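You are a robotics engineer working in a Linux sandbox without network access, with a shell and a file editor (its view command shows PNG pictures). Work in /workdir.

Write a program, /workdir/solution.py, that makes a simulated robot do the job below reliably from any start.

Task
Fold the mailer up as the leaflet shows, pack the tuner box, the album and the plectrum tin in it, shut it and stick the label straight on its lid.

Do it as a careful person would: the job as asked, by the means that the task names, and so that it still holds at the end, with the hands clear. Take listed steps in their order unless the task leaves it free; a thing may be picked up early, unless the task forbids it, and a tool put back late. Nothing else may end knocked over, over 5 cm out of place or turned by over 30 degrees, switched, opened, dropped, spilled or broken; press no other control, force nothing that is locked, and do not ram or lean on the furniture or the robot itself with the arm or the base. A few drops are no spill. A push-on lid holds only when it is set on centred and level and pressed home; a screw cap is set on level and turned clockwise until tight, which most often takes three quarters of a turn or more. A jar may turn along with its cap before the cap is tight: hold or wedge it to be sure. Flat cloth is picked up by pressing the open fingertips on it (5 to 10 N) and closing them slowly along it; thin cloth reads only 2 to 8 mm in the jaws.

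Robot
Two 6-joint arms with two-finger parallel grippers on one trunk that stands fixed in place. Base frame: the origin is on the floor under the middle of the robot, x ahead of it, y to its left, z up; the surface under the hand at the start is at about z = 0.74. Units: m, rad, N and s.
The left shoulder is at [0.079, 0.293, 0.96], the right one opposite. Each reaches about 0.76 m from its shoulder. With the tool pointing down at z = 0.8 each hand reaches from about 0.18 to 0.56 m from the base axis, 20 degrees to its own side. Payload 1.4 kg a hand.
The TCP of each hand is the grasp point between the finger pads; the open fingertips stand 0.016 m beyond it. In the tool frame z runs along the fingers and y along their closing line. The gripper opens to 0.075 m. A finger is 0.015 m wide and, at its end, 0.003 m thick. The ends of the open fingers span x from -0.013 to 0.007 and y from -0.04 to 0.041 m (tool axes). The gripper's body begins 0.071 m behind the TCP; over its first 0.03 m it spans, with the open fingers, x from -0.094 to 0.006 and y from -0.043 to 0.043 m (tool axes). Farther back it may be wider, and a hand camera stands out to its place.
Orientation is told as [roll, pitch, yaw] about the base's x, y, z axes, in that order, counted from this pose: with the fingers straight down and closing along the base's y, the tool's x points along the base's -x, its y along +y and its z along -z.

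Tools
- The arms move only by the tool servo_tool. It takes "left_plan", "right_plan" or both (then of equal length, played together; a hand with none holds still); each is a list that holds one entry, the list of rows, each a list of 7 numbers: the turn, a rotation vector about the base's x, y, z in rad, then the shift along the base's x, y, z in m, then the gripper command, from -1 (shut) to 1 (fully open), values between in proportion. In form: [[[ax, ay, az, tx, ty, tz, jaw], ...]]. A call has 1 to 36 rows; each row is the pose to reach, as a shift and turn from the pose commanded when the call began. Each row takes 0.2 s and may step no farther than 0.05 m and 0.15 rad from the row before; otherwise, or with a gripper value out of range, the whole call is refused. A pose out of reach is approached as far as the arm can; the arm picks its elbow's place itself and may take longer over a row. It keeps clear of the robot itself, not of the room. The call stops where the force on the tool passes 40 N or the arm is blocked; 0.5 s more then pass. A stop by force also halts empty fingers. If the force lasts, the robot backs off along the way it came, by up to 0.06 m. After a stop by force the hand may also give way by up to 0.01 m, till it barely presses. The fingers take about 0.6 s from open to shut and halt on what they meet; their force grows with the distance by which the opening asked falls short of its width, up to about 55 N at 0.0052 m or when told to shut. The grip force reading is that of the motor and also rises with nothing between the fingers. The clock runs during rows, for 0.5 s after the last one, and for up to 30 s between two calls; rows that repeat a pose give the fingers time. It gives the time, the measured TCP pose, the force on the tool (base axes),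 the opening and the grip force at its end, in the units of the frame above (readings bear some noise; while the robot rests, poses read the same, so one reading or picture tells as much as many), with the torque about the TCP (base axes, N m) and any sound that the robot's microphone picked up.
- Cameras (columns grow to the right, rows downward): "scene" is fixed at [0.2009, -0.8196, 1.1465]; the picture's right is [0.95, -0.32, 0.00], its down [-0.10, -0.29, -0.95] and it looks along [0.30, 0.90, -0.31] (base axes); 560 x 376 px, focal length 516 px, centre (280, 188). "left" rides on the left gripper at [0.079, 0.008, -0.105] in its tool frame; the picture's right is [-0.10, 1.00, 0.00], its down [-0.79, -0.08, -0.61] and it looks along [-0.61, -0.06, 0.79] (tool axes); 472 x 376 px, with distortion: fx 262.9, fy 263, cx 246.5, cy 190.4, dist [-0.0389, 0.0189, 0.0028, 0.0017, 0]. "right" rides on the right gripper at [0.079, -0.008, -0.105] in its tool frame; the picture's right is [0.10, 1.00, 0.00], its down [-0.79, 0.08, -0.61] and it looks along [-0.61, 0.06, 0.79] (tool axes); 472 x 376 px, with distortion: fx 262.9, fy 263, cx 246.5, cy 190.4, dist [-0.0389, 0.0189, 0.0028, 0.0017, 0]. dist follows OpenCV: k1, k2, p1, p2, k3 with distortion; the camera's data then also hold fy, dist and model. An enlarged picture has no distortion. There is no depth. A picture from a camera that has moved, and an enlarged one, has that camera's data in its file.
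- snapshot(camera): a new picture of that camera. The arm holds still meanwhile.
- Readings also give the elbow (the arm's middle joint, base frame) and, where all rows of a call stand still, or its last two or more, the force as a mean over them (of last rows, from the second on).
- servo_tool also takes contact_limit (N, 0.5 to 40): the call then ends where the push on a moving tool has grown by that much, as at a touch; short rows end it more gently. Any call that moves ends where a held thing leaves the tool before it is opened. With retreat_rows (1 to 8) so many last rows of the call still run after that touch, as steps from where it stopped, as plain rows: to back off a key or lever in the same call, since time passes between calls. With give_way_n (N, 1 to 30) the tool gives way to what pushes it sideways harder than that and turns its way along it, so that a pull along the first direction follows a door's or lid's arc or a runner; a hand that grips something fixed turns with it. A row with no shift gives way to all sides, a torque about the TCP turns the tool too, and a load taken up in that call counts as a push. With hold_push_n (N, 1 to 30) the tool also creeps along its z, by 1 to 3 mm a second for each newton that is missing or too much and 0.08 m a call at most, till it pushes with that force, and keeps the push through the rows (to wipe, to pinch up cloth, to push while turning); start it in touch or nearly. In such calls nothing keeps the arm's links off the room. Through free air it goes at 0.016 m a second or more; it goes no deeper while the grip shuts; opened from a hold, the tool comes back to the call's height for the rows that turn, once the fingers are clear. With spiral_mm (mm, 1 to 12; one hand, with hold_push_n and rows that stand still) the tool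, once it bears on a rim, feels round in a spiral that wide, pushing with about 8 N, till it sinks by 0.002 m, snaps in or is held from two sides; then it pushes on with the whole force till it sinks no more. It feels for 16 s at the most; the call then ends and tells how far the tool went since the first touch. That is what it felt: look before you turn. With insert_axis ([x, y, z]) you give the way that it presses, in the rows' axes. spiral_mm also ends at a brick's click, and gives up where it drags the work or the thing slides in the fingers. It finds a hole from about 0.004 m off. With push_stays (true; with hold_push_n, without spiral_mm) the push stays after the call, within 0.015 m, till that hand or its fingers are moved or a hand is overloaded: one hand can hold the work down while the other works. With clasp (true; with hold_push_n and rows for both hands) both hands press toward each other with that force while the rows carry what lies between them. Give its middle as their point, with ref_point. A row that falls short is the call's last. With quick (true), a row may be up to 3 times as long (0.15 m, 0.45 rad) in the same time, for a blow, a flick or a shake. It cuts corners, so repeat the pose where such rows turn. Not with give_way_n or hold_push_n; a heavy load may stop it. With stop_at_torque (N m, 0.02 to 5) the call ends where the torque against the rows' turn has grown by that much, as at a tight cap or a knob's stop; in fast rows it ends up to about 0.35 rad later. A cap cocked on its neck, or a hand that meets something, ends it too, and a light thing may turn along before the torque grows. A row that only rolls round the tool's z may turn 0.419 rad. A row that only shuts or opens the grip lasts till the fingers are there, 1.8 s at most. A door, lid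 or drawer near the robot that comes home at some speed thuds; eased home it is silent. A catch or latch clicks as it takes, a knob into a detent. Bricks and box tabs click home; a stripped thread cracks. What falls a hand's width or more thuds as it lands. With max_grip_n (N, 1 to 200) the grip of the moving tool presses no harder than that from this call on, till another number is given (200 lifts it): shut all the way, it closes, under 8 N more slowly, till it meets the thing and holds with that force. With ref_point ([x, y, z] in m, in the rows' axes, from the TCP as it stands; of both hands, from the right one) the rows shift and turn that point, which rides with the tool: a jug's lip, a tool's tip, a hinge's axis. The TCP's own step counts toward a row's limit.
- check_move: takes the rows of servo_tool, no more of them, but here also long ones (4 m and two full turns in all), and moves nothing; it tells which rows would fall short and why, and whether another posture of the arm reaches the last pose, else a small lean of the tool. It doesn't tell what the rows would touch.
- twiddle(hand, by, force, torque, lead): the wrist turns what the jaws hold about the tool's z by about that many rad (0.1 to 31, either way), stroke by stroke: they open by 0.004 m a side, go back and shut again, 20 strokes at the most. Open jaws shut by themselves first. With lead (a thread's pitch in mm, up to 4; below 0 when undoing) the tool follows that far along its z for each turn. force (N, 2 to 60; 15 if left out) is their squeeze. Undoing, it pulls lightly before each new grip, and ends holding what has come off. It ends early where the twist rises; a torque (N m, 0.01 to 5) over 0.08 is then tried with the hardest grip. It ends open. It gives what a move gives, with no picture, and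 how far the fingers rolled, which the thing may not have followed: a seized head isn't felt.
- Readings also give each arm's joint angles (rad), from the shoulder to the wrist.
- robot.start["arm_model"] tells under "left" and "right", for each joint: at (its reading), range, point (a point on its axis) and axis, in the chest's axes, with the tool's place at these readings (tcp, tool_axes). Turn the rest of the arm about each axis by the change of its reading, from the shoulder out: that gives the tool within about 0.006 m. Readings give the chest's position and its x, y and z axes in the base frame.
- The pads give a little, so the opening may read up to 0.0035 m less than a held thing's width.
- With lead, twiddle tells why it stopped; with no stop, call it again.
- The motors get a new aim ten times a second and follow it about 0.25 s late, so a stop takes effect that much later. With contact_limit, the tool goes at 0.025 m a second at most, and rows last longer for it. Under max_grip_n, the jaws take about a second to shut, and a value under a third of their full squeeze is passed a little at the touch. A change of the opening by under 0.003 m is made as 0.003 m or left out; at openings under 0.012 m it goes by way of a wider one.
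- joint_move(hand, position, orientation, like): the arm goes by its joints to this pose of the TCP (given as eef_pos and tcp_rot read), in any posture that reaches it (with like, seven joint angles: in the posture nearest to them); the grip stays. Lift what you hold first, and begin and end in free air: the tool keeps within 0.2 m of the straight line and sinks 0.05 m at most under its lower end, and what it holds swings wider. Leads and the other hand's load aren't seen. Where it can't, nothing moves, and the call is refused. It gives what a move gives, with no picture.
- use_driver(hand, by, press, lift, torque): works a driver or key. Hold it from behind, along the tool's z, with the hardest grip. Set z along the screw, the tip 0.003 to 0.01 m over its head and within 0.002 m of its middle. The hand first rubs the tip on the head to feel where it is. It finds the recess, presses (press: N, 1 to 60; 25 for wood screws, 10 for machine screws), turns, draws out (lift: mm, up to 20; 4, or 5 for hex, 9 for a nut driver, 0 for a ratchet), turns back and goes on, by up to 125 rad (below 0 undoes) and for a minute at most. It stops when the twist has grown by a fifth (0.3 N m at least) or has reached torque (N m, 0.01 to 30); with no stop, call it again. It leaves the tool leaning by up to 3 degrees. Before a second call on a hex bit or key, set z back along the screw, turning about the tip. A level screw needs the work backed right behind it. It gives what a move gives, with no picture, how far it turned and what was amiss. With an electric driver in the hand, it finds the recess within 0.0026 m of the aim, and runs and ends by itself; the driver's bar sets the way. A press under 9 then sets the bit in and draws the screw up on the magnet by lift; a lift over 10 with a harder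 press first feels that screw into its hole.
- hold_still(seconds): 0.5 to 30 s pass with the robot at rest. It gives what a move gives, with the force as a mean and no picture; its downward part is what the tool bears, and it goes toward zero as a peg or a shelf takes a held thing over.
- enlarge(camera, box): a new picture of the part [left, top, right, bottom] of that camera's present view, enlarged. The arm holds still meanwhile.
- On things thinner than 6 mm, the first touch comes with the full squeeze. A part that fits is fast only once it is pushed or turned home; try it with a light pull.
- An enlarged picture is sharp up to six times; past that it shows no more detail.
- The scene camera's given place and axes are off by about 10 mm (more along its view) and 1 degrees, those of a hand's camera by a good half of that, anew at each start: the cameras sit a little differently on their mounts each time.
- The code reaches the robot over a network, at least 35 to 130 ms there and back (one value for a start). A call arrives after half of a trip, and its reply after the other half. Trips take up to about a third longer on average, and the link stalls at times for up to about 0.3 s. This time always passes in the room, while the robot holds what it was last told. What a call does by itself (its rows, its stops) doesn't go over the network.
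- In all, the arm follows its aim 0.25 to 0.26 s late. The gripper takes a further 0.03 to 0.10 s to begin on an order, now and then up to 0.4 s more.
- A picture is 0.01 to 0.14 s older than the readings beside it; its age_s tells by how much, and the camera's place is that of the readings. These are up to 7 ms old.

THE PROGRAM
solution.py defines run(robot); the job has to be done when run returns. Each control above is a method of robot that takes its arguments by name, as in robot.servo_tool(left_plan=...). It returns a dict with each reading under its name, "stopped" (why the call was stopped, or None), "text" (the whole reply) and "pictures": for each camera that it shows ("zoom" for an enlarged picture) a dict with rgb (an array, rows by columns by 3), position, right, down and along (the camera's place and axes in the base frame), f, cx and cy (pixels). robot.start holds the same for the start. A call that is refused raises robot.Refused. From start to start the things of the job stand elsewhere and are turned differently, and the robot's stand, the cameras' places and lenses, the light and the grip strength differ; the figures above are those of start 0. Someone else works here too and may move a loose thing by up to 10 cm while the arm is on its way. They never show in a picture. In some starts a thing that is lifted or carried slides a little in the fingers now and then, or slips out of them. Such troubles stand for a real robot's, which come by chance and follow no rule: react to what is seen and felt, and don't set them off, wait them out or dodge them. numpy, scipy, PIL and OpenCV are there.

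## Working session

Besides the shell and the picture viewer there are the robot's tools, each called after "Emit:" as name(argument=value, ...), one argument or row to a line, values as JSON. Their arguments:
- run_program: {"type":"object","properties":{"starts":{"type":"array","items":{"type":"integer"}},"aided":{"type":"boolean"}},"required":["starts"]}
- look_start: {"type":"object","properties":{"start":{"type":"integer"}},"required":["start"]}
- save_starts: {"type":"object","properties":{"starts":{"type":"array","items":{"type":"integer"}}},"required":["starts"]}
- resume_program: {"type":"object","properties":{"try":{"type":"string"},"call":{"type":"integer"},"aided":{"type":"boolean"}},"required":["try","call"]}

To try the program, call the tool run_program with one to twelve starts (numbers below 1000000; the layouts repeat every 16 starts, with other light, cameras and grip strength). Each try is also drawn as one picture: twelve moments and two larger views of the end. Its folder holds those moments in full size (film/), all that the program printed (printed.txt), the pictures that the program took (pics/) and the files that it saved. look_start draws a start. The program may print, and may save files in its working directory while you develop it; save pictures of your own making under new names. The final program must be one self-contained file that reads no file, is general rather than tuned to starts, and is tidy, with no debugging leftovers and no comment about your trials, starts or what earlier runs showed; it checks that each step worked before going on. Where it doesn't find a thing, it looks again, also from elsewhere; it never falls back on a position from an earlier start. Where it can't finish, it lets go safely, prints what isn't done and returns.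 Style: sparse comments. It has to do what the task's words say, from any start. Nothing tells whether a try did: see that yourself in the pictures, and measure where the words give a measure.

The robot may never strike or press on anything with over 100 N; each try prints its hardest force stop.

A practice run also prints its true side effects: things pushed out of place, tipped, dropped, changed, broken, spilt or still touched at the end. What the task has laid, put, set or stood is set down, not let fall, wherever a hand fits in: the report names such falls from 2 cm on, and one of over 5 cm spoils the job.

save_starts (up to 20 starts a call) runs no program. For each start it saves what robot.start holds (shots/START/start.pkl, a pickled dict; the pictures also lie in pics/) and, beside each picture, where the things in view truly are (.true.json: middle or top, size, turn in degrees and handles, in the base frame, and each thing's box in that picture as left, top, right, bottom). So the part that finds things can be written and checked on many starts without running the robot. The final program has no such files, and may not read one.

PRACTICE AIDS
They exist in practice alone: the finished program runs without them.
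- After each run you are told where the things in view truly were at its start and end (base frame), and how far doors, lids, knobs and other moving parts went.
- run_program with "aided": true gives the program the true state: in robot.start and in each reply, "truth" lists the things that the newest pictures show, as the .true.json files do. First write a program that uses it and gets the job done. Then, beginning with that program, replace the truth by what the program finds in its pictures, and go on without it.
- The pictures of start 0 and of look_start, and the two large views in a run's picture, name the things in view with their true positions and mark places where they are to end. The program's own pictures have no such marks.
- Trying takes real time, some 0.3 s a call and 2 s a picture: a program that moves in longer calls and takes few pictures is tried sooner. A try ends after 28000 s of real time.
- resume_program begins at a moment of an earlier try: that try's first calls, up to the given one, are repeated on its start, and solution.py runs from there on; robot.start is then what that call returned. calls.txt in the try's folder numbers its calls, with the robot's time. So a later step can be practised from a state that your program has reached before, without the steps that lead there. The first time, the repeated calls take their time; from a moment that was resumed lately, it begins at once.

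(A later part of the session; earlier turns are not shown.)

```bash
cd /workdir && cat src/vision.py
```

```text
THICK = 0.003
MID = THICK / 2
TABLE = 0.74


def mirrored(half):
    return half + [(u, -v) for u, v in half[::-1]]


def blank_panels():
    """name: (parent, hinge point, hinge axis, outline) of the flat blank, in mm; u runs to the lid, v left."""
    P = {
        "floor": (None, (0, 0), (1, 0), mirrored([(-66.5, 108), (66.5, 108)])),
        "front": ("floor", (-66.5, 0), (0, 1), mirrored([(-119, 3), (-123, 9), (-129, 10.5), (-129, 105), (-66.5, 105)])),
        "back": ("floor", (66.5, 0), (0, -1), mirrored([(66.5, 105), (129.5, 105)])),
        "lid": ("back", (129.5, 0), (0, -1), mirrored([(129.5, 97), (259, 97)])),
        "tuck": ("lid", (259, 0), (0, -1), mirrored([(259, 92), (301, 91.5), (308.5, 89.5), (314, 84), (316, 77)])),
    }
    ear = [(68.5, 105), (68.5, 160), (71, 165), (76, 167), (107, 167), (125.5, 144), (127.5, 105)]
    wing = [(132.5, 97), (137, 112), (149, 127), (165, 140), (185, 150), (233, 150), (251, 97)]
    for s, n in ((1, "l"), (-1, "r")):
        def side(points, k=1):
            return [(k * u, s * v) for u, v in points]
        P["outer_" + n] = ("floor", (0, 108 * s), (s, 0), side([(-66.5, 108), (-66.5, 171.2), (66.5, 171.2), (66.5, 108)]))
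        P["top_" + n] = ("outer_" + n, (0, 171.2 * s), (s, 0), side([(-63, 171.2), (-63, 178), (63, 178), (63, 171.2)]))
        P["inner_" + n] = ("top_" + n, (0, 178 * s), (s, 0), side([(-62, 178), (-60.5, 240), (60.5, 240), (62, 178)]))
        P["fear_" + n] = ("front", (-98, 105 * s), (s, 0), side(ear, -1))
        P["bear_" + n] = ("back", (98, 105 * s), (s, 0), side(ear))
        P["wing_" + n] = ("lid", (193, 97 * s), (s, 0), side(wing))
    return {n: (p, np.array([*h, MID * 1000]) / 1000, unit([*a, 0]), np.array(o) / 1000) for n, (p, h, a, o) in P.items()}


PANELS = blank_panels()
SLOTS = [np.array([(a * 19.3, b * 99.5), (a * 47.7, b * 99.5), (a * 47.7, b * 104), (a * 19.3, b * 104)]) / 1000
         for a in (-1, 1) for b in (-1, 1)]


def panel_poses(angles):
    out = {}
    for n, (parent, point, axis, _) in PANELS.items():
        out[n] = np.eye(4) if parent is None else out[parent] @ turn(axis, point, angles.get(n, 0.0))
    return out


def inside(poly, pts):
    a, b = poly[:, None], np.roll(poly, -1, 0)[:, None]
    x, y = pts[None, :, 0], pts[None, :, 1]
    cross = (a[..., 1] > y) != (b[..., 1] > y)
    at = a[..., 0] + (y - a[..., 1]) * (b[..., 0] - a[..., 0]) / (b[..., 1] - a[..., 1] + 1e-12)
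    return (cross & (x < at)).sum(0) % 2 == 1


def rim_points(step=0.005):
    """Points round each panel: panel, place, direction along the rim, direction away from the card, cut or crease."""
    rows = []
    for n, poly, sense in [(n, p[3], 1) for n, p in PANELS.items()] + [("floor", s, -1) for s in SLOTS]:
        for a, b in zip(poly, np.roll(poly, -1, 0)):
            t = unit(b - a)
            out = np.array([t[1], -t[0]])
            out = out * sense * (-1 if inside(poly, ((a + b) / 2 + 1e-4 * out)[None])[0] else 1)
            k = max(1, round(np.linalg.norm(b - a) / step))
            pts = a + (b - a) * ((np.arange(k) + 0.5) / k)[:, None]
            joined = np.any([inside(p[3], pts + 0.0006 * out) for p in PANELS.values()], 0) & (sense > 0)
            rows += [(NAMES.index(n), [*p, MID], [*t, 0], [*out, 0], not j) for p, j in zip(pts, joined)]
    return [np.array(c) for c in zip(*rows)]


def half_planes(outline):
    hull = cv2.convexHull(outline.astype(np.float32))[:, 0]
    t = np.roll(hull, -1, 0) - hull
    n = np.c_[t[:, 1], -t[:, 0]] / np.linalg.norm(t, axis=1)[:, None]
    return np.resize(np.c_[n, -np.sum(n * hull, 1)], (8, 3))


def carries(a, b):
    return b is not None and (a == b or carries(a, PANELS[b][0]))


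NAMES = list(PANELS)
RIM_PANEL, RIM_AT, RIM_ALONG, RIM_OUT, RIM_CUT = rim_points()
OUTLINES = [np.c_[p[3], np.full(len(p[3]), MID)] for p in PANELS.values()]
BOUNDS = np.array([half_planes(p[3]) for p in PANELS.values()])
CARRIES = np.array([[carries(a, b) for b in NAMES] for a in NAMES])


class View:
    """A picture with its camera; T is the camera's pose as the robot reports it."""

    def __init__(self, pic):
        self.rgb = np.asarray(pic["rgb"])
        U, _, V = np.linalg.svd(np.array([pic["right"], pic["down"], pic["along"]]).T)
        self.T = pose(U @ V, pic["position"])
        self.f = np.array([pic["f"], pic.get("fy", pic["f"])])
        self.c = np.array([pic["cx"], pic["cy"]]) - 0.5
        self.dist = np.array(pic.get("dist", [0.0] * 5), float)
        self.size = np.array(self.rgb.shape[1::-1])
        im = cv2.GaussianBlur(self.rgb.astype(np.float32), (0, 0), 0.6)
        self.im = im
        self.yellow = np.minimum(im[..., 0], im[..., 1] * 1.25) - 1.6 * im[..., 2]
        self.blocked = np.zeros(self.rgb.shape[:2], np.uint8)

    def project(self, Q):
        """Pixels of points given in the camera's frame."""
        p = Q[..., :2] / np.maximum(Q[..., 2:], 1e-3)
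        x, y = p[..., 0], p[..., 1]
        k1, k2, p1, p2, _ = self.dist
        r = np.minimum(x * x + y * y, 2.5)
        g = 1 + k1 * r + k2 * r * r
        p = np.stack([x * g + 2 * p1 * x * y + p2 * (r + 2 * x * x), y * g + p1 * (r + 2 * y * y) + 2 * p2 * x * y], -1)
        return p * self.f + self.c

    def rays(self, px):
        K = np.array([[self.f[0], 0, self.c[0]], [0, self.f[1], self.c[1]], [0, 0, 1]])
        p = cv2.undistortPoints(np.asarray(px, float).reshape(-1, 1, 2), K, self.dist).reshape(-1, 2)
        return np.c_[p, np.ones(len(p))]

    def sample(self, im, px):
        px = np.asarray(px, np.float32)
        grid = px if px.ndim == 3 else px[None]
        out = cv2.remap(im, grid[..., 0], grid[..., 1], cv2.INTER_LINEAR, borderMode=cv2.BORDER_REPLICATE)
        return out if px.ndim == 3 else out[0]

    def free(self, px, margin=3):
        ok = np.all((px > margin) & (px < self.size - 1 - margin), -1)
        return ok & (self.sample(self.blocked, np.clip(px, -9, 999)) == 0)


def frames(C, angles):
    return C @ np.array(list(panel_poses(angles).values()))


def each(F, P):
    return np.einsum("nij,nj->ni", F[:, :3, :3], P) + F[:, :3, 3]


def silhouette(view, F, shrink=1):
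    """The pixels that the mailer covers, for F = its panels' poses in the camera's frame."""
    mask = np.zeros(view.size[::-1] // shrink, np.uint8)
    Q = [app(T, outline) for T, outline in zip(F, OUTLINES)]
    px = (np.clip(view.project(np.vstack(Q)), -4000, 4000) + 0.5) / shrink - 0.5
    for q, p in zip(Q, np.split(np.round(px * 16).astype(np.int32), np.cumsum([len(q) for q in Q]))):
        if q[:, 2].min() > 0.01:
            cv2.fillConvexPoly(mask, p, 1, shift=4)
    return mask


def visible_edges(view, F, which=None):
    """Where a camera should see card end: panel, place on it, pixel, and the normal there that leads off the card."""
    i = np.arange(len(RIM_PANEL)) if which is None else np.flatnonzero(which[RIM_PANEL])
    eyes = -np.einsum("pji,pj->pi", F[:, :3, :3], F[:, :3, 3])
    sight = eyes[RIM_PANEL[i]] - RIM_AT[i]
    sight /= np.linalg.norm(sight, axis=1)[:, None]
    cut = RIM_CUT[i] & (np.sum(sight * RIM_OUT[i], 1) > 0.2)
    face = np.r_[np.sign(sight[:, 2]), -np.sign(sight[cut, 2])]
    i, keep, cut = np.r_[i, i[cut]], np.r_[cut | (np.abs(sight[:, 2]) > 0.1), cut[cut]], np.r_[cut, cut[cut]]
    panel, at = RIM_PANEL[i], RIM_AT[i] + MID * face[:, None] * Z
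    Q = each(F[panel], at)
    px = view.project(Q)
    keep &= (Q[:, 2] > 0.03) & view.free(px)
    i, panel, at, Q, px, face, cut = [a[keep] for a in (i, panel, at, Q, px, face, cut)]
    if not len(i):
        return panel, at, px, px
    ray = Q @ F[:, :3, :3]
    t = (MID - eyes[:, 2:]) / (ray[..., 2] + 1e-12)
    hit = eyes[:, None] + t[..., None] * ray
    hit[..., 2] = 1
    hidden = (t > 0) & ((1 - t) * np.linalg.norm(Q, axis=1) > 0.0025) & ((hit @ BOUNDS.transpose(0, 2, 1)).max(2) < 0)
    hidden[panel, np.arange(len(panel))] = False
    along = view.project(each(F[panel], at + 1e-4 * RIM_ALONG[i])) - px
    off = view.project(each(F[panel], at + 1e-4 * np.where(cut[:, None], -face[:, None] * Z, RIM_OUT[i]))) - px
    normal = np.c_[along[:, 1], -along[:, 0]] / (np.linalg.norm(along, axis=1)[:, None] + 1e-12)
    normal *= np.sign(np.sum(normal * off, 1))[:, None]
    mask, step = silhouette(view, F), (2 + 0.002 * view.f[0] / Q[:, 2:]) * normal
    keep = ~hidden.any(0) & (view.sample(mask, px - step) > 0) & (cut | (view.sample(mask, px + step) == 0))
    return panel[keep], at[keep], px[keep], normal[keep]


def find_steps(view, px, normal, reach):
    """Along each normal, the nearest clear step from card to something else."""
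    if not len(px):
        return px, np.zeros(0, bool)
    s = np.arange(-reach - 2, reach + 2.01, 0.5)
    line = px[:, None] + s[None, :, None] * normal[:, None]
    y = view.sample(view.yellow, line)
    drop = (y[:, :-4] - y[:, 4:]) / (np.maximum(y[:, :-4], 0) + 25) * (y[:, :-4] > 12)
    slope = (y[:, :-4] - y[:, 4:]) * (drop > 0.2) * view.free(line[:, 2:-2], 1)
    s = s[2:-2]
    k = np.clip(np.argmax(slope * np.exp(-0.5 * (s / (0.6 * reach)) ** 2), 1), 1, len(s) - 2)
    i = np.arange(len(px))
    for _ in range(3):
        k = np.clip(k + (slope[i, k + 1] > slope[i, k]) - (slope[i, k - 1] > slope[i, k]), 1, len(s) - 2)
    a, b, c = slope[i, k - 1], slope[i, k], slope[i, k + 1]
    sub = np.clip(0.25 * (c - a) / np.maximum(2 * b - a - c, 1e-6), -0.5, 0.5)
    return px + (s[k] + sub)[:, None] * normal, b > 0


def nudge(T, x):
    return T @ pose(rv(x[3:6]), x[:3])


def fit_view(view, C0, angles, reaches=(24, 14, 8, 5, 3), sigma=(0.02, 0.08)):
    """The mailer's pose in one camera's frame, its covariance and the share of edges found."""
    x, scale = np.zeros(6), np.repeat(sigma, 3)
    for reach in reaches:
        panel, at, px, normal = visible_edges(view, frames(nudge(C0, x), angles))
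        if len(px) < 30:
            return C0, np.diag(scale ** 2), 0.0
        seen, ok = find_steps(view, px, normal, reach)
        P, seen, normal = each(frames(np.eye(4), angles)[panel[ok]], at[ok]), seen[ok], normal[ok]

        def res(x):
            return np.r_[np.sum((view.project(app(nudge(C0, x), P)) - seen) * normal, 1), x / scale]
        r = least_squares(res, x, loss="cauchy", f_scale=reach / 5, x_scale=scale, max_nfev=15)
        x = r.x
    return nudge(C0, x), 4 * np.linalg.inv(r.jac.T @ r.jac + np.diag(scale ** -2.0)), np.sum(np.abs(r.fun[:-6]) < 1) / len(px)


def card_mask(view):
    r, g, b = np.moveaxis(view.im, 2, 0)
    warm = (r > 60) & (r > 0.9 * g) & (g > 0.55 * r) & (b < 0.8 * g) & (view.blocked == 0)
    if warm.sum() < 500:
        return warm, warm
    ratio = np.clip(b / (g + 1), 0, 1)
    cut = cv2.threshold((ratio[warm] * 255).astype(np.uint8), 0, 1, cv2.THRESH_OTSU)[0] / 255
    card = warm & (ratio < np.clip(cut, 0.3, 0.52))
    return card, warm & ~card


def find_blank(view, step=0.004):
    """Coarse pose of the flat blank on the table, by matching its shape against the yellow."""
    x, y = np.meshgrid(np.arange(-0.1, 1.05, step), np.arange(-0.7, 0.6, step), indexing="ij")
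    Q = app(inv(view.T), np.stack([x, y, 0 * x + TABLE + THICK], -1))
    px = view.project(Q)
    card, table = card_mask(view)
    seen = view.free(px) & (Q[..., 2] > 0.05) & (np.linalg.norm(Q[..., :2], axis=-1) < 1.3 * Q[..., 2])
    votes = (view.sample(card.astype(np.float32) - table, px) * seen).astype(np.float32)
    n, best = int(0.34 / step), (-np.inf, None)
    for yaw in np.arange(-60, 61, 3) * D:
        R, shape = rv(Z * yaw), np.zeros((2 * n + 1, 2 * n + 1), np.float32)
        for p in PANELS.values():
            cv2.fillPoly(shape, [np.round(((p[3] @ R[:2, :2].T)[:, ::-1] / step + n) * 16).astype(np.int32)], 1, shift=4)
        score = cv2.matchTemplate(votes, shape, cv2.TM_CCORR)
        i, j = np.unravel_index(score.argmax(), score.shape)
        if score[i, j] > best[0]:
            best = score[i, j], pose(R, [x[i + n, 0], y[0, j + n], TABLE])
    return best[1]


FINGER_OUTLINE = np.array([[5.6, 18.5, -54], [5.3, 7.8, -27.7], [5, 3.3, -0.6], [5, 0.5, 0], [-7.3, 0.5, 0], [-32.7, 1.2, -30]]) / 1000


def finger_edges(view, camera, width, reach):
    """The fingers' silhouettes: model points, where they are seen and the normals there."""
    P, along = [], []
    for s in (-1, 1):
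        W = (FINGER_OUTLINE + [0, width / 2, 0]) * [1, s, 1]
        for a, b, n in zip(W, W[1:], (10, 12, 2, 4, 14)):
            P.append(a + (b - a) * ((np.arange(n) + 0.5) / n)[:, None])
            along.append(np.tile(unit(b - a) * s, (n, 1)))
    P, along, C = np.vstack(P), np.vstack(along), inv(camera)
    px = view.project(app(C, P))
    t = view.project(app(C, P + 1e-4 * along)) - px
    normal = np.c_[-t[:, 1], t[:, 0]] / np.linalg.norm(t, axis=1)[:, None]
    s = np.arange(-reach - 1.5, reach + 1.51, 0.5)
    y = view.sample(view.im.mean(2), px[:, None] + s[None, :, None] * normal[:, None])
    slope = y[:, 4:] - y[:, :-4]
    slope, s = slope * (slope > 0.25 * y[:, 4:]), s[2:-2]
    i, k = np.arange(len(px)), np.clip(slope.argmax(1), 1, len(s) - 2)
    a, b, c = slope[i, k - 1], slope[i, k], slope[i, k + 1]
    sub = np.clip(0.25 * (c - a) / np.maximum(2 * b - a - c, 1e-6), -0.5, 0.5)
    return P[b > 8], (px + (s[k] + sub)[:, None] * normal)[b > 8], normal[b > 8]


MOUNT_SIGMA = np.array([0.0035, 0.0035, 0.006, 0.007, 0.007, 0.007])


def fit_mount(views):
    """The hand camera's mount error, from where the open fingers appear in its pictures."""
    x = np.zeros(6)
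    for reach in (16, 10, 5, 3, 2):
        found = [(v, *finger_edges(v, nudge(v.on_hand, x), v.width, reach)) for v in views]

        def res(x):
            e = [np.sum((v.project(app(inv(nudge(v.on_hand, x)), P)) - seen) * n, 1) for v, P, seen, n in found]
            return np.r_[np.concatenate(e) * 2 / np.sqrt(len(views)), x / MOUNT_SIGMA]
        x = least_squares(res, x, loss="cauchy", f_scale=reach / 2.5, x_scale=MOUNT_SIGMA).x
    return x


def block(view, solids, grow=4):
    """Marks the pixels that these convex pieces hide."""
    mask = np.zeros_like(view.blocked)
    for S in solids:
        Q = app(inv(view.T), S)
        Q = Q[Q[:, 2] > 0.02]
        if len(Q) > 2:
            cv2.fillConvexPoly(mask, cv2.convexHull(np.clip(view.project(Q), -3000, 3000).astype(np.int32)), 1)
    view.blocked |= cv2.dilate(mask, np.ones((2 * grow + 1,) * 2, np.uint8))
```

```bash
cd /workdir && cat src/fit.py src/world.py; cat exp/e32.py exp/e34.py exp/e35.py; cat lib.py | head -80
```

```text
def on_table(M, x):
    """M shifted along the base's x and y and turned about its own middle."""
    return pose(rv(Z * x[2]) @ M[:3, :3], M[:3, 3] + [x[0], x[1], 0])


class Fit:
    """The mailer's place and hinge angles, fitted to several pictures at once."""

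    def __init__(self, views, M, angles):
        self.views, self.M, self.angles = views, M, dict(angles)
        self.M0, self.angles0 = M, dict(angles)
        self.errors = np.zeros((len(views), 6))  # of each camera's place
        self.votes = []
        for v in views:
            card, table = card_mask(v)
            votes = (1.4 * card - 0.6 * table - 0.4) * (v.blocked == 0)
            w, h = v.size // 2
            scale = np.linalg.norm(v.T[:3, 3] - M[:3, 3]) / v.f[0] / 0.005
            self.votes.append(cv2.resize(votes[:2 * h, :2 * w], (w, h), interpolation=cv2.INTER_AREA) * (2 * scale) ** 2)

    def camera(self, k):
        """From the base frame to that of a camera."""
        T, e = self.views[k].T, self.errors[k]
        return inv(pose(rv(e[3:]) @ T[:3, :3], T[:3, 3] + e[:3]))

    def cover(self, F):
        return sum(votes[silhouette(v, self.camera(k) @ F, 2) > 0].sum() for k, (v, votes) in enumerate(zip(self.views, self.votes)))

    def hits(self, F, which=None, reach=2.5):
        """For each edge point that should show: its panel and whether it does."""
        found = []
        for k, v in enumerate(self.views):
            panel, _, px, normal = visible_edges(v, self.camera(k) @ F, which)
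            seen, ok = find_steps(v, px, normal, reach)
            found.append(np.c_[panel, ok & (np.linalg.norm(seen - px, axis=1) < reach - 0.3)])
        return np.vstack(found).T

    def search_place(self, step):
        P = frames(np.eye(4), self.angles)
        moves = [np.multiply(m, [1, 1, 6]) for m in np.array(list(np.ndindex(3, 3, 3))) - 1 if 0 < np.abs(m).sum() < 3]
        best = self.cover(self.M @ P)
        while step > 0.002:
            score, M = max(((self.cover(M @ P), M) for M in (on_table(self.M, step * m) for m in moves)), key=lambda c: c[0])
            if score > best:
                best, self.M = score, M
            else:
                step /= 2

    def search_angle(self, name, low, high):
        which, scores = CARRIES[NAMES.index(name)], []
        trials = np.arange(low, high + 1, 3) * D
        for a in trials:
            F = frames(self.M, {**self.angles, name: a})
            scores.append(0.3 * self.cover(F) + np.sum(self.hits(F, which, 3.5)[1] - 0.35) - 3 * abs(a - self.angles0[name]))
        self.angles[name] = self.angles0[name] = trials[np.argmax(np.convolve(np.pad(scores, 1, "edge"), [1, 2, 1], "valid"))]

    def refine(self, reaches, loose, place=0.03):
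        """Least squares on the edges; loose gives the doubt in each angle."""
        n, views = len(NAMES), self.views
        doubts = [([0.003] * 3 + [0.006] * 3) if v.arm else ([0.001] * 3 + [0.001] * 3) for v in views]
        sigma = np.r_[place, place, 8 * place, [loose.get(m, 1.5 * D) for m in NAMES], np.ravel(doubts)]
        for reach in reaches:
            F = frames(self.M, self.angles)
            hinges = each(F, np.array([p[1] for p in PANELS.values()]))
            axes = np.einsum("nij,nj->ni", F[:, :3, :3], [p[2] for p in PANELS.values()])
            axes[0] = 0
            rows, misses = [], []
            for k, v in enumerate(views):
                C = self.camera(k)
                panel, at, px, normal = visible_edges(v, C @ F)
                seen, ok = find_steps(v, px, normal, reach)
                panel, P, px, seen, normal = panel[ok], each(F[panel[ok]], at[ok]), px[ok], seen[ok], normal[ok]
                g = np.stack([np.sum((v.project(app(C, P + 1e-5 * e)) - px) * normal, 1) / 1e-5 for e in (X, Y, Z)], 1)
                J = np.zeros((len(P), len(sigma)))
                J[:, :2], J[:, 2] = g[:, :2], np.cross(P - self.M[:3, 3], g)[:, 2]
                J[:, 3:3 + n] = np.sum(np.cross(axes, P[:, None] - hinges) * g[:, None], 2) * CARRIES.T[panel]
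                J[:, 3 + n + 6 * k:9 + n + 6 * k] = -np.c_[g, np.cross(P - v.T[:3, 3], g)]
                rows.append(J)
                misses.append(np.sum((seen - px) * normal, 1))
            J, miss = np.vstack(rows), np.concatenate(misses)
            E = self.M[:3, :3] @ self.M0[:3, :3].T
            x = np.r_[(self.M - self.M0)[:2, 3], np.arctan2(E[1, 0], E[0, 0]), [self.angles[m] - self.angles0[m] for m in NAMES], self.errors.ravel()]
            dx = np.zeros(len(x))
            for scale in (reach, reach / 2, reach / 4, reach / 4):
                w = 1 / (1 + ((miss - J @ dx) / scale) ** 2) ** 2 / (4 + (reach / 3) ** 2)
                H = J.T @ (J * w[:, None]) + np.diag(sigma ** -2.0)
                dx = np.linalg.solve(H, J.T @ (w * miss) - x / sigma ** 2)
            self.M, self.errors = on_table(self.M, dx), self.errors + dx[3 + n:].reshape(-1, 6)
            self.angles = {m: self.angles[m] + d for m, d in zip(NAMES, dx[3:])}
        self.doubt = dict(zip(NAMES, np.sqrt(np.diag(np.linalg.inv(H)))[3:]))
        panel, ok = self.hits(frames(self.M, self.angles))
        self.share = ok.sum() / (len(ok) + 10)
        self.support = {m: ok[panel == k].sum() / (np.sum(panel == k) + 3) for k, m in enumerate(NAMES)}

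    def run(self, ranges, step=0.016):
        """ranges gives the least and greatest angle (degrees) of the hinges that may have moved."""
        loose = {m: 6 * D for m in ranges}
        for reaches in ((14, 9, 6, 4), (6, 4, 3, 3)):
            if step:
                self.search_place(step)
            for m in sorted(ranges, key=NAMES.index):
                self.search_angle(m, *ranges[m])
            if step:
                self.search_place(step / 2)
            self.refine(reaches, loose)
            step = 0
        return self


class Failed(Exception):
    """A step could not be done."""


STAND = np.array(slab(-0.12, 0.15, -0.42, 0.42, 0.835) + slab(-0.12, 0.15, -0.42, 0.42, 0.895))


class World(Body):
    """The robot with its cameras and what it knows of the mailer."""

    def __init__(self, robot):
        super().__init__(robot)
        self.M = None  # the mailer's floor on the table
        self.angles = dict.fromkeys(PANELS, 0.0)
        self.scene_fix = np.zeros(6)
        self.lenses = {c: self.view_of(c, pic) for c, pic in robot.start["pictures"].items()}

    def picture(self, camera, box=None):
        r = self.robot.snapshot(camera=camera) if box is None else self.robot.enlarge(camera=camera, box=box)
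        return self.view_of(camera, next(iter(r["pictures"].values())))

    def view_of(self, camera, pic):
        view = View(pic)
        view.arm = self.arms.get(camera)
        view.nominal = view.T
        if view.arm:
            view.on_hand, view.width = inv(view.arm.reported) @ view.T, view.arm.width
            view.q = view.arm.q - view.arm.zero
        self.place_view(view)
        return view

    def place_view(self, view):
        arm = view.arm
        view.T = arm.chain.fk(view.q + arm.zero) @ nudge(view.on_hand, arm.mount) if arm else nudge(view.nominal, self.scene_fix)
        view.blocked[:] = 0
        for a in self.arms.values():
            hand, links = a.solids()
            block(view, hand[:-2] if a is arm else hand + links, 5)
        if not arm:
            block(view, [STAND])

    def zoom(self, camera, points, margin=0.02):
        """An enlarged picture that takes in these points; None if the camera faces elsewhere."""
        full, arm = self.lenses[camera], self.arms.get(camera)
        Q = app(inv(arm.at @ nudge(full.on_hand, arm.mount) if arm else nudge(full.nominal, self.scene_fix)), np.array(points))
        px = full.project(Q)
        shown = (Q[:, 2] > 0.03) & np.all((px > 0) & (px < full.size), 1)
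        if shown.mean() < 0.25:
            return None
        px = px[shown]
        half = np.ptp(px, axis=0) / 2 + margin / Q[shown, 2].mean() * full.f[0]
        half = min(max(np.max(half / full.size), 0.085), 0.5) * full.size
        mid = np.clip((px.max(0) + px.min(0)) / 2, half, full.size - half)
        return self.picture(camera, None if half[0] > 0.45 * full.size[0] else [int(v) for v in (*(mid - half), *(mid + half))])

    def views(self, points, margin=0.03):
        return [v for v in (self.zoom(c, points, margin) for c in self.lenses) if v]

    def look(self, step=0.008, **ranges):
        """Brings the mailer's place and angles up to date; ranges are those of the hinges that may have moved."""
        reach = [self.corners(**{n: r[k] * D for n, r in ranges.items()}) for k in (0, 1)]
        fit = Fit(self.views(np.vstack(reach + [self.corners()])), self.M, self.angles).run(ranges, step)
        self.M, self.angles = fit.M, fit.angles
        return fit

    def corners(self, **angles):
        return np.vstack([app(T, P) for T, P in zip(frames(self.M, {**self.angles, **angles}), OUTLINES)])

    def calibrate(self, sights):
        """Joint zero errors of both arms and the blank's place, from hand pictures of the flat blank."""
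        M0 = self.M

        def unpack(x):
            return nudge(M0, [x[0], x[1], x[2], 0, 0, x[3]]), {self.left: x[4:10], self.right: x[10:16]}

        weights = []
        for view, C, cov in sights:
            tip = app(inv(C) @ inv(view.on_hand), [0, 0, -0.1])
            G = np.block([[np.eye(3), np.cross(np.eye(3), tip)], [np.zeros((3, 3)), np.eye(3)]])
            noise = G @ np.diag([0.0008] * 3 + [0.003] * 3) ** 2 @ G.T
            weights.append(np.linalg.cholesky(np.linalg.inv(cov + noise)).T)
        scale = np.r_[0.05, 0.05, 0.001, 0.2, [0.025] * 12, [0.004] * 6]

        def mount(arm, x):
            turned = x[16:19] if arm is self.left else x[19:22]
            m = arm.mount + np.r_[0, 0, 0, turned]
            m[:3] -= np.cross(turned, [0, 0, 0.13])
            return m

        def res(x):
            M, zero = unpack(x)
            e = []
            for (view, C, _), W in zip(sights, weights):
                T = view.arm.chain.fk(view.q + zero[view.arm]) @ nudge(view.on_hand, mount(view.arm, x))
                E = inv(C) @ inv(T) @ M
                e.append(W @ np.r_[E[:3, 3], logr(E[:3, :3])])
            return np.r_[np.concatenate(e), x / scale]
        r = least_squares(res, np.zeros(22), loss="soft_l1", x_scale=scale)
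        self.M, zero = unpack(r.x)
        return zero, {a: mount(a, r.x) for a in zero}, np.median(np.abs(r.fun[:-22]))

    def survey(self):
        """Finds the blank and calibrates the arms and cameras on it."""
        L, R = self.left, self.right
        self.move({a: Way(self.home(a), 0.075) for a in (L, R)})
        sights, views = [], {L: [], R: []}
        for a in (R, L):
            self.move({a: Way(tool([-0.25, -0.25 * a.side, -1], [-1, 0.35 * a.side, 0], [0.35, 0.04 * a.side, 0.93]))})
            views[a].append(self.picture(a.name))
            view = views[a][0]
            a.mount = fit_mount(views[a])
            self.place_view(view)
            C, cov, share = fit_view(view, inv(view.T) @ find_blank(view), {})
            if share > 0.4:
                sights.append((view, C, cov))
            self.move({a: Way(self.home(a))})
        if not sights:
            raise Failed("the blank was not found")
        M = sights[0][0].T @ sights[0][1]
        self.M = pose(rv(Z * np.arctan2(M[1, 0], M[0, 0])), [*M[:2, 3], TABLE])
        for a in (R, L):
            s = a.side
            for z, x, p in (([0.1, -0.2, -1], [-1, 0.1, 0], [0.03, 0.10, 0.10]), ([0.3, -0.3, -1], [-0.1, 1, 0], [0.0, -0.03, 0.10]),
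                            ([0.5, -0.6, -1], [0.4, 1, 0], [0.1, 0.02, 0.13]), ([0, -0.7, -1], [-1, 0.2, 0], [0.06, 0.03, 0.10]),
                            ([-0.1, 0.1, -1], [-0.5, -1, 0], [0.0, 0.16, 0.11])):
                flip = [1, s, 1]
                place = app(self.M, np.multiply(p, flip))
                place[:2] = max(place[0], 0.33), s * max(s * place[1], -0.05)
                T = tool(np.multiply(z, flip), np.multiply(x, flip), place)
                if a.chain.ik(T, margin=0.08)[1] > 1e-3:
                    continue
                self.move({a: Way(T)})
                view = self.picture(a.name)
                views[a].append(view)
                C, cov, share = fit_view(view, inv(view.T) @ self.M, {})
                if share < 0.5:
                    C, cov, share = fit_view(view, inv(view.T) @ find_blank(view), {})
                if share > 0.45:
                    sights.append((view, C, cov))
            self.move({a: Way(self.home(a))})
            a.mount = fit_mount(views[a])
        self.sights = sights
        zero, mount, self.misfit = self.calibrate(sights)
        for a in (L, R):
            a.zero, a.mount = zero[a], mount[a]
            a.read(self.reply)
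            a.rest()
        self.calibrate_scene()
        self.shares = len(sights)

    def calibrate_scene(self):
        view = self.zoom("scene", self.corners(), 0.04)
        best = (0, None)
        for C0 in (inv(view.T) @ self.M, inv(view.T) @ find_blank(view)):
            C, _, share = fit_view(view, C0, {}, sigma=(0.03, 0.03))
            best = max(best, (share, C), key=lambda b: b[0])
        self.scene_share = best[0]
        if best[0] > 0.3:
            E = inv(view.nominal) @ self.M @ inv(best[1])
            self.scene_fix = np.r_[E[:3, 3], logr(E[:3, :3])]

    def home(self, a):
        return tool([0, 0, -1], [-1, 0.3 * a.side, 0], [0.33, 0.27 * a.side, 0.95])
def run(robot):
    b=begin(robot); L,R=b.left,b.right
    b.survey(); v=b.picture('scene'); gauge(b); log('misfit',round(b.misfit,2),b.shares,round(b.scene_share,2))
    b.park(L,R); b.look(); save(b,'survey')
    b.station=pose(rv(Z*-6*D),[0.365,0.012,TABLE])
    for a in (L,R):
        n='inner_'+NAME[a.side]
        b.prise(a,n,(0.0,a.side*0.24),(0,a.side)); b.park(a); b.look(**{n:(0,48)})
    save(b,'prised')
    b.raise_front(); save(b,'front')
    b.raise_back(); save(b,'back')
    b.fold_front_ears(); save(b,'fears')
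    for a in (L,R): b.fold_back_ear(a); save(b,'bear%d'%a.side)
def run(robot):
    b=begin(robot); L,R=b.left,b.right
    b.fold_side(L); save(b,'side1')
    b.fold_side(R); save(b,'side-1')
def run(robot):
    b=begin(robot); L,R=b.left,b.right; arm=L; k=1
    plan=b.side_plan(arm); hold=b.hold_beside(plan)
    b.follow(plan,range(1,17),0.005); mshow(b,arm,'rolled')
    b.follow(plan,[17,18],0.005,max_grip_n=8); b.move({arm:Way()},hold=4); mshow(b,arm,'crimp')
    b.let_up(hold); b.park(R); zoom(b,(0,0.1,0.05),0.35); save(b,'crimp')
    e=plan.poses[18][:3,3]-arm.chain.fk(plan.Q[18])[:3,3]
    def P(u,z,th): 
        zz=b.way(np.sin(th*D),0,-np.cos(th*D)); return tool(zz,b.way(-1,0),b.spot(u,0.1045,z)+e)
    for u,z,th in ((0.0,0.028,30),(0.015,0.026,42)):
        T=P(u,z,th); log(arm.chain.ik(T,arm.q)); b.move({arm:Way(T,push=NO_PUSH,speed=0.005)}); mshow(b,arm,'lean')
    zoom(b,(0,0.1,0.05),0.35)
    for z,f in ((0.018,0),(0.012,4),(0.01,10),(0.009,16),(0.008,22),(0.008,27)):
        b.move({arm:Way(P(0.015,z,42),push=-f*Z,speed=0.003)},hold=2); mshow(b,arm,'press')
    zoom(b,(0,0.1,0.05),0.35)
    b.move({arm:Way(P(0.015,0.014,42),push=NO_PUSH)},max_grip_n=200)
    b.open_off(arm,0.025); zoom(b,(0,0.1,0.05),0.35)
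import pickle,glob,os,sys,json,time
for _n in open('/workdir/srcs').read().split(): exec(open('/workdir/'+_n).read())
np.set_printoptions(suppress=True,linewidth=200,precision=2)
def log(*a): print(*a)
def draw(view,C,angles,sc=1):
    im=cv2.resize(view.rgb[:,:,::-1],None,fx=sc,fy=sc,interpolation=cv2.INTER_CUBIC)
    n,at,px,nm=visible_edges(view,frames(C,angles))
    for p in px: cv2.circle(im,tuple(np.round((p+0.5)*sc-0.5).astype(int).tolist()),1,(255,0,0),-1)
    return im
def mont(ims,cols,out='/workdir/pics/m.png'):
    H=max(i.shape[0] for i in ims);W=max(i.shape[1] for i in ims)
    M=np.zeros((H*((len(ims)+cols-1)//cols),W*cols,3),np.uint8)
    for k,i in enumerate(ims): M[k//cols*H:k//cols*H+i.shape[0],k%cols*W:k%cols*W+i.shape[1]]=i
    cv2.imwrite(out,M)
def sketch(items,M,views=('top','side','front'),S=900,W=400,H=380,label=''):
    """items: list of ('arm',arm,q,width) / ('box',M,angles) / ('pts',P)"""
    out=[]
    for vw in views:
        A={'top':np.array([[0,-1,0],[-1,0,0]]),'side':np.array([[1,0,0],[0,0,-1]]),'front':np.array([[0,-1,0],[0,0,-1]])}[vw]
        c={'top':[0.04,0,0],'side':[0.03,0,0.16],'front':[0,0,0.16]}[vw]
        im=np.full((H,W,3),255,np.uint8)
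        px=lambda P:np.round(((app(inv(M),P)-c)@A.T*S+[W/2,H/2])*16).astype(np.int32)
        for it in items:
            if it[0]=='box':
                for n,T in panel_poses(it[2]).items():
                    o=PANELS[n][3]; cv2.polylines(im,[px(app(it[1]@T,np.c_[o,0*o[:,0]+MID]))],True,(0,140,200),1,cv2.LINE_AA,4)
            elif it[0]=='pts':
                for p in px(it[1]): cv2.circle(im,tuple((p//16).tolist()),0,(90,90,90),-1)
            else:
                h,l=it[1].solids(it[2],it[3])
                for s in h+l[2:]: cv2.polylines(im,[cv2.convexHull(px(s))],True,(200,0,0) if it[1].side>0 else (0,130,0),1,cv2.LINE_AA,4)
        cv2.putText(im,label,(3,14),0,0.45,(0,0,0)); cv2.rectangle(im,(0,0),(W-1,H-1),(150,150,150)); out.append(im)
    return out
def offline(start=3):
    class Rb: pass
    r=Rb(); r.start=pickle.load(open(f'/workdir/shots/{start}/start.pkl','rb'))
    return globals().get('Job',World)(r)
def pshow(p,M):
    for a,T,c,q in zip(p.aims,p.poses,p.costs,p.Q):
        R=M[:3,:3].T@T[:3,:3]
        print('  at',(app(inv(M),a.at)*1000).round(0),'z',R[:,2],'x',R[:,0],'cost %.1f'%c,'q',(q/D).round(0))
def shot(path):
    d=pickle.load(open(path,'rb')); b=restore(d['state']); cam=d['kw']['camera']
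    class Rb:
        def snapshot(s,**k): return {'pictures':{0:d['pic']}}
        enlarge=snapshot
    b.robot=Rb(); v=b.picture(cam); v.truth=d['truth']; return b,v
```

```bash
cd /workdir && grep -hE " (down|shut|roll) " runs/04[3-6]_start3/log.txt | cut -c1-250 | head -50; grep -h "top_" runs/046_start3/trace.txt | sed -E 's/cmd.*push/push/; s/ q \[.*\] \{/ {/' | cut -c1-220 | head -30
```

```text
227 down l goal [ -8.  204.6  -0.8] at [ -6.4 204.5  -2.5] rot [-0.2 -0.6 -0.4] F [-0.   2.5 14.6] w 0.0749 {}
228 shut l goal [ -8.  204.6  -0.8] at [ -6.4 203.5  -2.4] rot [-0.4 -0.6 -0.4] F [ 0.1  3.4 17.1] w 0.0691 {}
229 roll l goal [ -6.2 197.2  18.4] at [ -6.  196.   17.7] rot [-0.1  0.4  0.3] F [-1.   1.7 21.7] w 0.0616 {'inner_l': 37.2, 'top_l': 4.7, 'fear_l': 88.0, 'bear_l': 105.5, 'back': 59.3}
242 down r goal [  -1.9 -207.5    0.4] at [   0.2 -207.     1.1] rot [-0.1 -0.4  0.3] F [ 1.5 -2.9 19.4] w 0.0749 {}
243 shut r goal [  -1.9 -207.5    0.4] at [  -0.1 -205.1    0.7] rot [ 0.4 -0.4  0.3] F [-1.  -2.1 19.6] w 0.067 {}
244 roll r goal [  -2.2 -197.7   22.4] at [   1.8 -198.    23. ] rot [-0.6  0.4  2.7] F [-0.3 -3.8 20.1] w 0.0612 {'inner_r': 41.3, 'top_r': 4.7, 'fear_r': 90.7}
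41 down l goal [ -7.7 206.1  -3.4] at [ -4.6 204.8  -2.8] rot [-0.2 -0.5  0.4] F [ 0.8  0.9 19. ] w 0.0749 {}
42 shut l goal [ -7.7 206.1  -3.4] at [ -4.5 204.6  -2.9] rot [-0.2 -0.6  0.4] F [ 0.7  3.2 20.2] w 0.0691 {}
43 roll l goal [ -2.9 199.6  22.2] at [ -2.9 199.6  22.2] rot [0. 0. 0.] F [ 0.7 -1.2  4.2] w 0.0608 {'inner_l': 6.0}
56 down r goal [  -0.9 -205.4    0.9] at [   0.7 -203.8    0.9] rot [0.5 0.8 0.1] F [-2.5 -5.4 25.8] w 0.0745 {'top_r': 1.2}
57 shut r goal [  -0.9 -205.4    0.9] at [   1.5 -201.8    1.7] rot [ 1.1  0.8 -0.1] F [-2.1 -3.5 27.1] w 0.0688 {}
58 roll r goal [   2.3 -192.6   25.7] at [   4.  -188.9   28.3] rot [-1.2 -0.4 -0.3] F [-4.3  0.4 27.8] w 0.0637 {'inner_r': 49.4, 'top_r': 5.5}
68 down r goal [-95.8 -56.3   2.6] at [-94.1 -54.1   4.4] rot [ 0.  -0.5 -0.2] F [-0.8  1.2 21. ] w 0.0749 {'top_r': -2.7, 'inner_r': 33.2}
69 shut r goal [-95.8 -56.3   2.6] at [-93.2 -54.2   4. ] rot [ 0.1 -0.7 -0. ] F [-1.   0.9 20.9] w 0.0677 {}
70 roll r goal [-90.9 -54.1  17.4] at [-72.7 -51.7   8.5] rot [ 1.6 -3.3  1.2] F [-0.4 -0.8 17.1] w 0.0151 {'front': 2.0}
81 down r goal [-100.8  -46.1    2.6] at [-99.2 -43.7   4.2] rot [ 0.8 -0.3 -0.6] F [-3.7 -0.5 18.4] w 0.0749 {}
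82 shut r goal [-100.8  -46.1    2.6] at [-98.2 -44.    4.3] rot [ 0.8 -0.6 -0.5] F [-3.  -0.6 20.9] w 0.0688 {}
83 roll r goal [-95.9 -43.9  17.9] at [-95.9 -44.4  17.5] rot [-0.5 -0.1 -0.1] F [-4.2 -0.1 22.8] w 0.0659 {'front': 26.6}
44 down l goal [ -7.4 208.   -1.5] at [ -3.2 207.1  -1. ] rot [-0.  -1.  -0.2] F [ 0.3  1.4 18.1] w 0.0749 {}
45 shut l goal [ -7.4 208.   -1.5] at [ -3.1 206.6  -1. ] rot [-0.1 -1.1 -0.1] F [ 1.3  2.  19.9] w 0.0673 {}
46 roll l goal [ -2.7 197.7  22.8] at [ -3.1 193.7  23.5] rot [-0.5  0.5  0.4] F [-2.8  2.  23. ] w 0.0626 {'inner_l': 50.7, 'top_l': 2.3}
61 down r goal [ -10.9 -209.2    2.6] at [ -10.1 -207.     3.6] rot [0.2 0.1 0.4] F [ 1.9 -2.7 19.9] w 0.0749 {}
62 shut r goal [ -10.9 -209.2    2.6] at [  -9.3 -202.9    3.3] rot [ 1.4 -0.1  0.5] F [ 0.9 -2.4 19.4] w 0.0652 {}
63 roll r goal [  -8.6 -194.2   26. ] at [  -6.9 -190.5   28.5] rot [ 0.3 -0.8  0.1] F [-1.4 -2.7 23. ] w 0.0605 {'inner_r': 46.9, 'top_r': 2.5}
78 down r goal [-97.1 -63.    2.7] at [-95.3 -61.    4.2] rot [ 0.2 -0.5  0.3] F [-3.6 -0.9 19.3] w 0.0749 {'top_r': -1.3, 'inner_r': 19.8, 'top_l': -3.4}
79 shut r goal [-97.1 -63.    2.7] at [-94.3 -60.6   4. ] rot [ 0.3 -0.6  0.3] F [-2.3  0.8 20.7] w 0.0724 {}
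80 roll r goal [-91.9 -60.5  18.3] at [-85.2 -59.5  14.9] rot [ 0.3 -1.   0.3] F [-1.6 -0.6 18.8] w 0.054 {'front': 3.9}
46 l goal [ -2.7 197.7  22.8] at [ -3.1 193.7  23.5] push [  0.   -2.5 -20. ] F [-2.8  2.  23. ] w 0.0626 {'inner_l': 50.7, 'top_l': 2.3}
47 l goal [ -2.7 197.7  22.8] at [ -2.9 200.6  29.3] push [0. 0. 0.] F [-0.4 -2.7  8. ] w 0.0745 {'inner_l': 41.4, 'top_l': -3.4, 'bear_l': 1.1}
48 l goal [ -2.9 200.6  59.3] at [  5.6 194.   63.5] push [0. 0. 0.] F [ 0.6 -1.   0.1] w 0.0749 {'inner_l': 41.4, 'top_l': -3.4, 'bear_l': 1.1}
49 l goal [-58.8 234.3 380.2] at [-63.5 234.8 382.1] push [0. 0. 0.] F [-0.2 -0.4 -1.5] w 0.0749 {'inner_l': 41.4, 'top_l': -3.4}
63 r goal [  -8.6 -194.2   26. ] at [  -6.9 -190.5   28.5] push [  0.    2.5 -20. ] F [-1.4 -2.7 23. ] w 0.0605 {'inner_r': 46.9, 'top_r': 2.5}
64 r goal [  -8.6 -194.2   26. ] at [  -9.3 -200.4   33.5] push [0. 0. 0.] F [-2.8 -0.1  6.2] w 0.0745 {'inner_r': 19.8, 'top_r': -1.5}
65 r goal [  -9.3 -200.4   63.5] at [  -0.  -193.5   69.9] push [0. 0. 0.] F [ 1.2  1.7 -0.4] w 0.0749 {'inner_r': 19.8, 'top_r': -1.3}
66 r goal [ -56.2 -216.1  380.2] at [ -58.8 -218.5  383. ] push [0. 0. 0.] F [ 0.3  1.3 -1. ] w 0.0749 {'inner_l': 41.3, 'inner_r': 19.8, 'top_r': -1.3, 'top_l': -3.4}
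70 r goal [-96.  -60.   31.2] at [-99.4 -65.5  28.8] push [0. 0. 0.] F [0.2 0.  0.5] w 0.0749 {'top_r': -1.3, 'inner_r': 19.8, 'top_l': -3.4}
71 r goal [-96.  -60.   31.2] at [-94.6 -59.1  30.2] push [0. 0. 0.] F [-0.4 -1.7  0.5] w 0.0749 {'top_r': -1.3, 'inner_r': 19.8, 'top_l': -3.4}
73 r goal [-96.  -60.   10.6] at [-96.8 -61.4   8.6] push [0. 0. 0.] F [-1.4 -2.2  0.5] w 0.0749 {'top_r': -1.3, 'inner_r': 19.8, 'top_l': -3.4}
74 r goal [-96.  -60.   10.6] at [-94.1 -56.9  10.2] push [0. 0. 0.] F [-0.4 -1.9  0.6] w 0.0749 {'top_r': -1.3, 'inner_r': 19.8, 'top_l': -3.4}
75 r goal [-96.  -60.   10.6] at [-96.8 -60.9   9.4] push [0. 0. 0.] F [ 1.8  2.  -1.7] w 0.0749 {'top_r': -1.3, 'inner_r': 19.8, 'top_l': -3.4}
76 r goal [-96.  -60.   10.6] at [-97.7 -65.1   8.5] push [0. 0. 0.] F [ 1.   2.5 -1. ] w 0.0749 {'top_r': -1.3, 'inner_r': 19.8, 'top_l': -3.4}
77 r goal [-96.  -60.   -2.4] at [-97.1 -63.    2.7] push [0. 0. 0.] F [-2.2  1.   7.2] w 0.0749 {'top_r': -1.3, 'inner_r': 19.8, 'top_l': -3.4}
78 r goal [-97.1 -63.    2.7] at [-95.3 -61.    4.2] push [  2.5   0.  -20. ] F [-3.6 -0.9 19.3] w 0.0749 {'top_r': -1.3, 'inner_r': 19.8, 'top_l': -3.4}
79 r goal [-97.1 -63.    2.7] at [-94.3 -60.6   4. ] push [  2.5   0.  -20. ] F [-2.3  0.8 20.7] w 0.0724 {'top_r': -1.2, 'inner_r': 19.8, 'top_l': -3.4}
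80 r goal [-91.9 -60.5  18.3] at [-85.2 -59.5  14.9] push [  2.5   0.  -20. ] F [-1.6 -0.6 18.8] w 0.054 {'front': 3.9, 'top_r': -1.2, 'inner_r': 19.8, 'top_l': -3.4}
81 r goal [-91.9 -60.5  18.3] at [-96.6 -61.8  19.2] push [0. 0. 0.] F [-0.3  0.8  6.5] w 0.0742 {'front': 3.9, 'top_r': -1.2, 'inner_r': 19.8, 'top_l': -3.4}
82 r goal [-96.6 -61.8  49.2] at [-91.3 -55.6  52.3] push [0. 0. 0.] F [1.1 0.9 0. ] w 0.0745 {'front': 3.9, 'top_r': -1.2, 'inner_r': 19.8, 'top_l': -3.4}
86 r goal [-116.7  -49.6   36.8] at [-121.4  -54.4   34.7] push [0. 0. 0.] F [ 1.9  2.7 -0.6] w 0.0396 {'front': 3.9, 'top_r': -1.2, 'inner_r': 19.8, 'top_l': -3.4}
87 r goal [-116.7  -49.6   36.8] at [-114.2  -48.    36.6] push [0. 0. 0.] F [ 0.4  0.5 -1. ] w 0.0396 {'front': 3.9, 'top_r': -1.2, 'inner_r': 19.8, 'top_l': -3.4}
88 r goal [-116.7  -49.6   36.8] at [-115.8  -48.2   37.4] push [0. 0. 0.] F [-0.2 -0.  -2. ] w 0.0396 {'front': 3.9, 'top_r': -1.2, 'inner_r': 19.8, 'top_l': -3.4}
90 l goal [27.4 58.8 50.7] at [25.5 61.1 49.2] push [0. 0. 0.] F [-1.6  1.9  0.2] w 0.0 {'front': 3.9, 'bear_l': 1.0, 'top_l': -3.4, 'inner_l': 41.3, 'top_r': -1.2}
91 l goal [30. 50. 12.] at [30.5 52.  10.4] push [0. 0. 0.] F [-3.   2.  -0.2] w 0.0 {'front': 3.9, 'bear_l': 1.0, 'top_l': -3.4, 'inner_l': 41.3}
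92 l goal [30. 50. 12.] at [31.9 49.3 11.4] push [0. 0. 0.] F [-0.6  0.1 -1.1] w 0.0 {'front': 3.9, 'bear_l': 1.0, 'top_l': -3.4, 'inner_l': 41.3}
93 l goal [30. 50. 12.] at [33.7 48.9 11.8] push [0. 0. 0.] F [ 2.  -1.4 -1.4] w 0.0 {'front': 3.9, 'bear_l': 1.0, 'top_l': -3.4, 'inner_l': 41.3}
94 l goal [30. 50. 12.] at [27.1 51.5  8.7] push [0. 0. 0.] F [ 1.1 -0.8 -1.5] w 0.0 {'front': 3.9, 'bear_l': 1.0, 'top_l': -3.4, 'inner_l': 41.3}
95 l goal [30. 50. -1.] at [23.9 52.5  1.3] push [0. 0. 0.] F [0.1 0.8 4.6] w 0.0 {'front': 3.9, 'bear_l': 1.0, 'top_l': -3.4, 'inner_l': 41.3}
96 l goal [23.9 52.5  1.3] at [26.2 50.3  4.3] push [  0.   0. -20.] F [ 1.1 -0.4 18.2] w 0.0 {'front': 3.9, 'bear_l': 1.0, 'top_l': -3.4, 'inner_l': 41.3}
```

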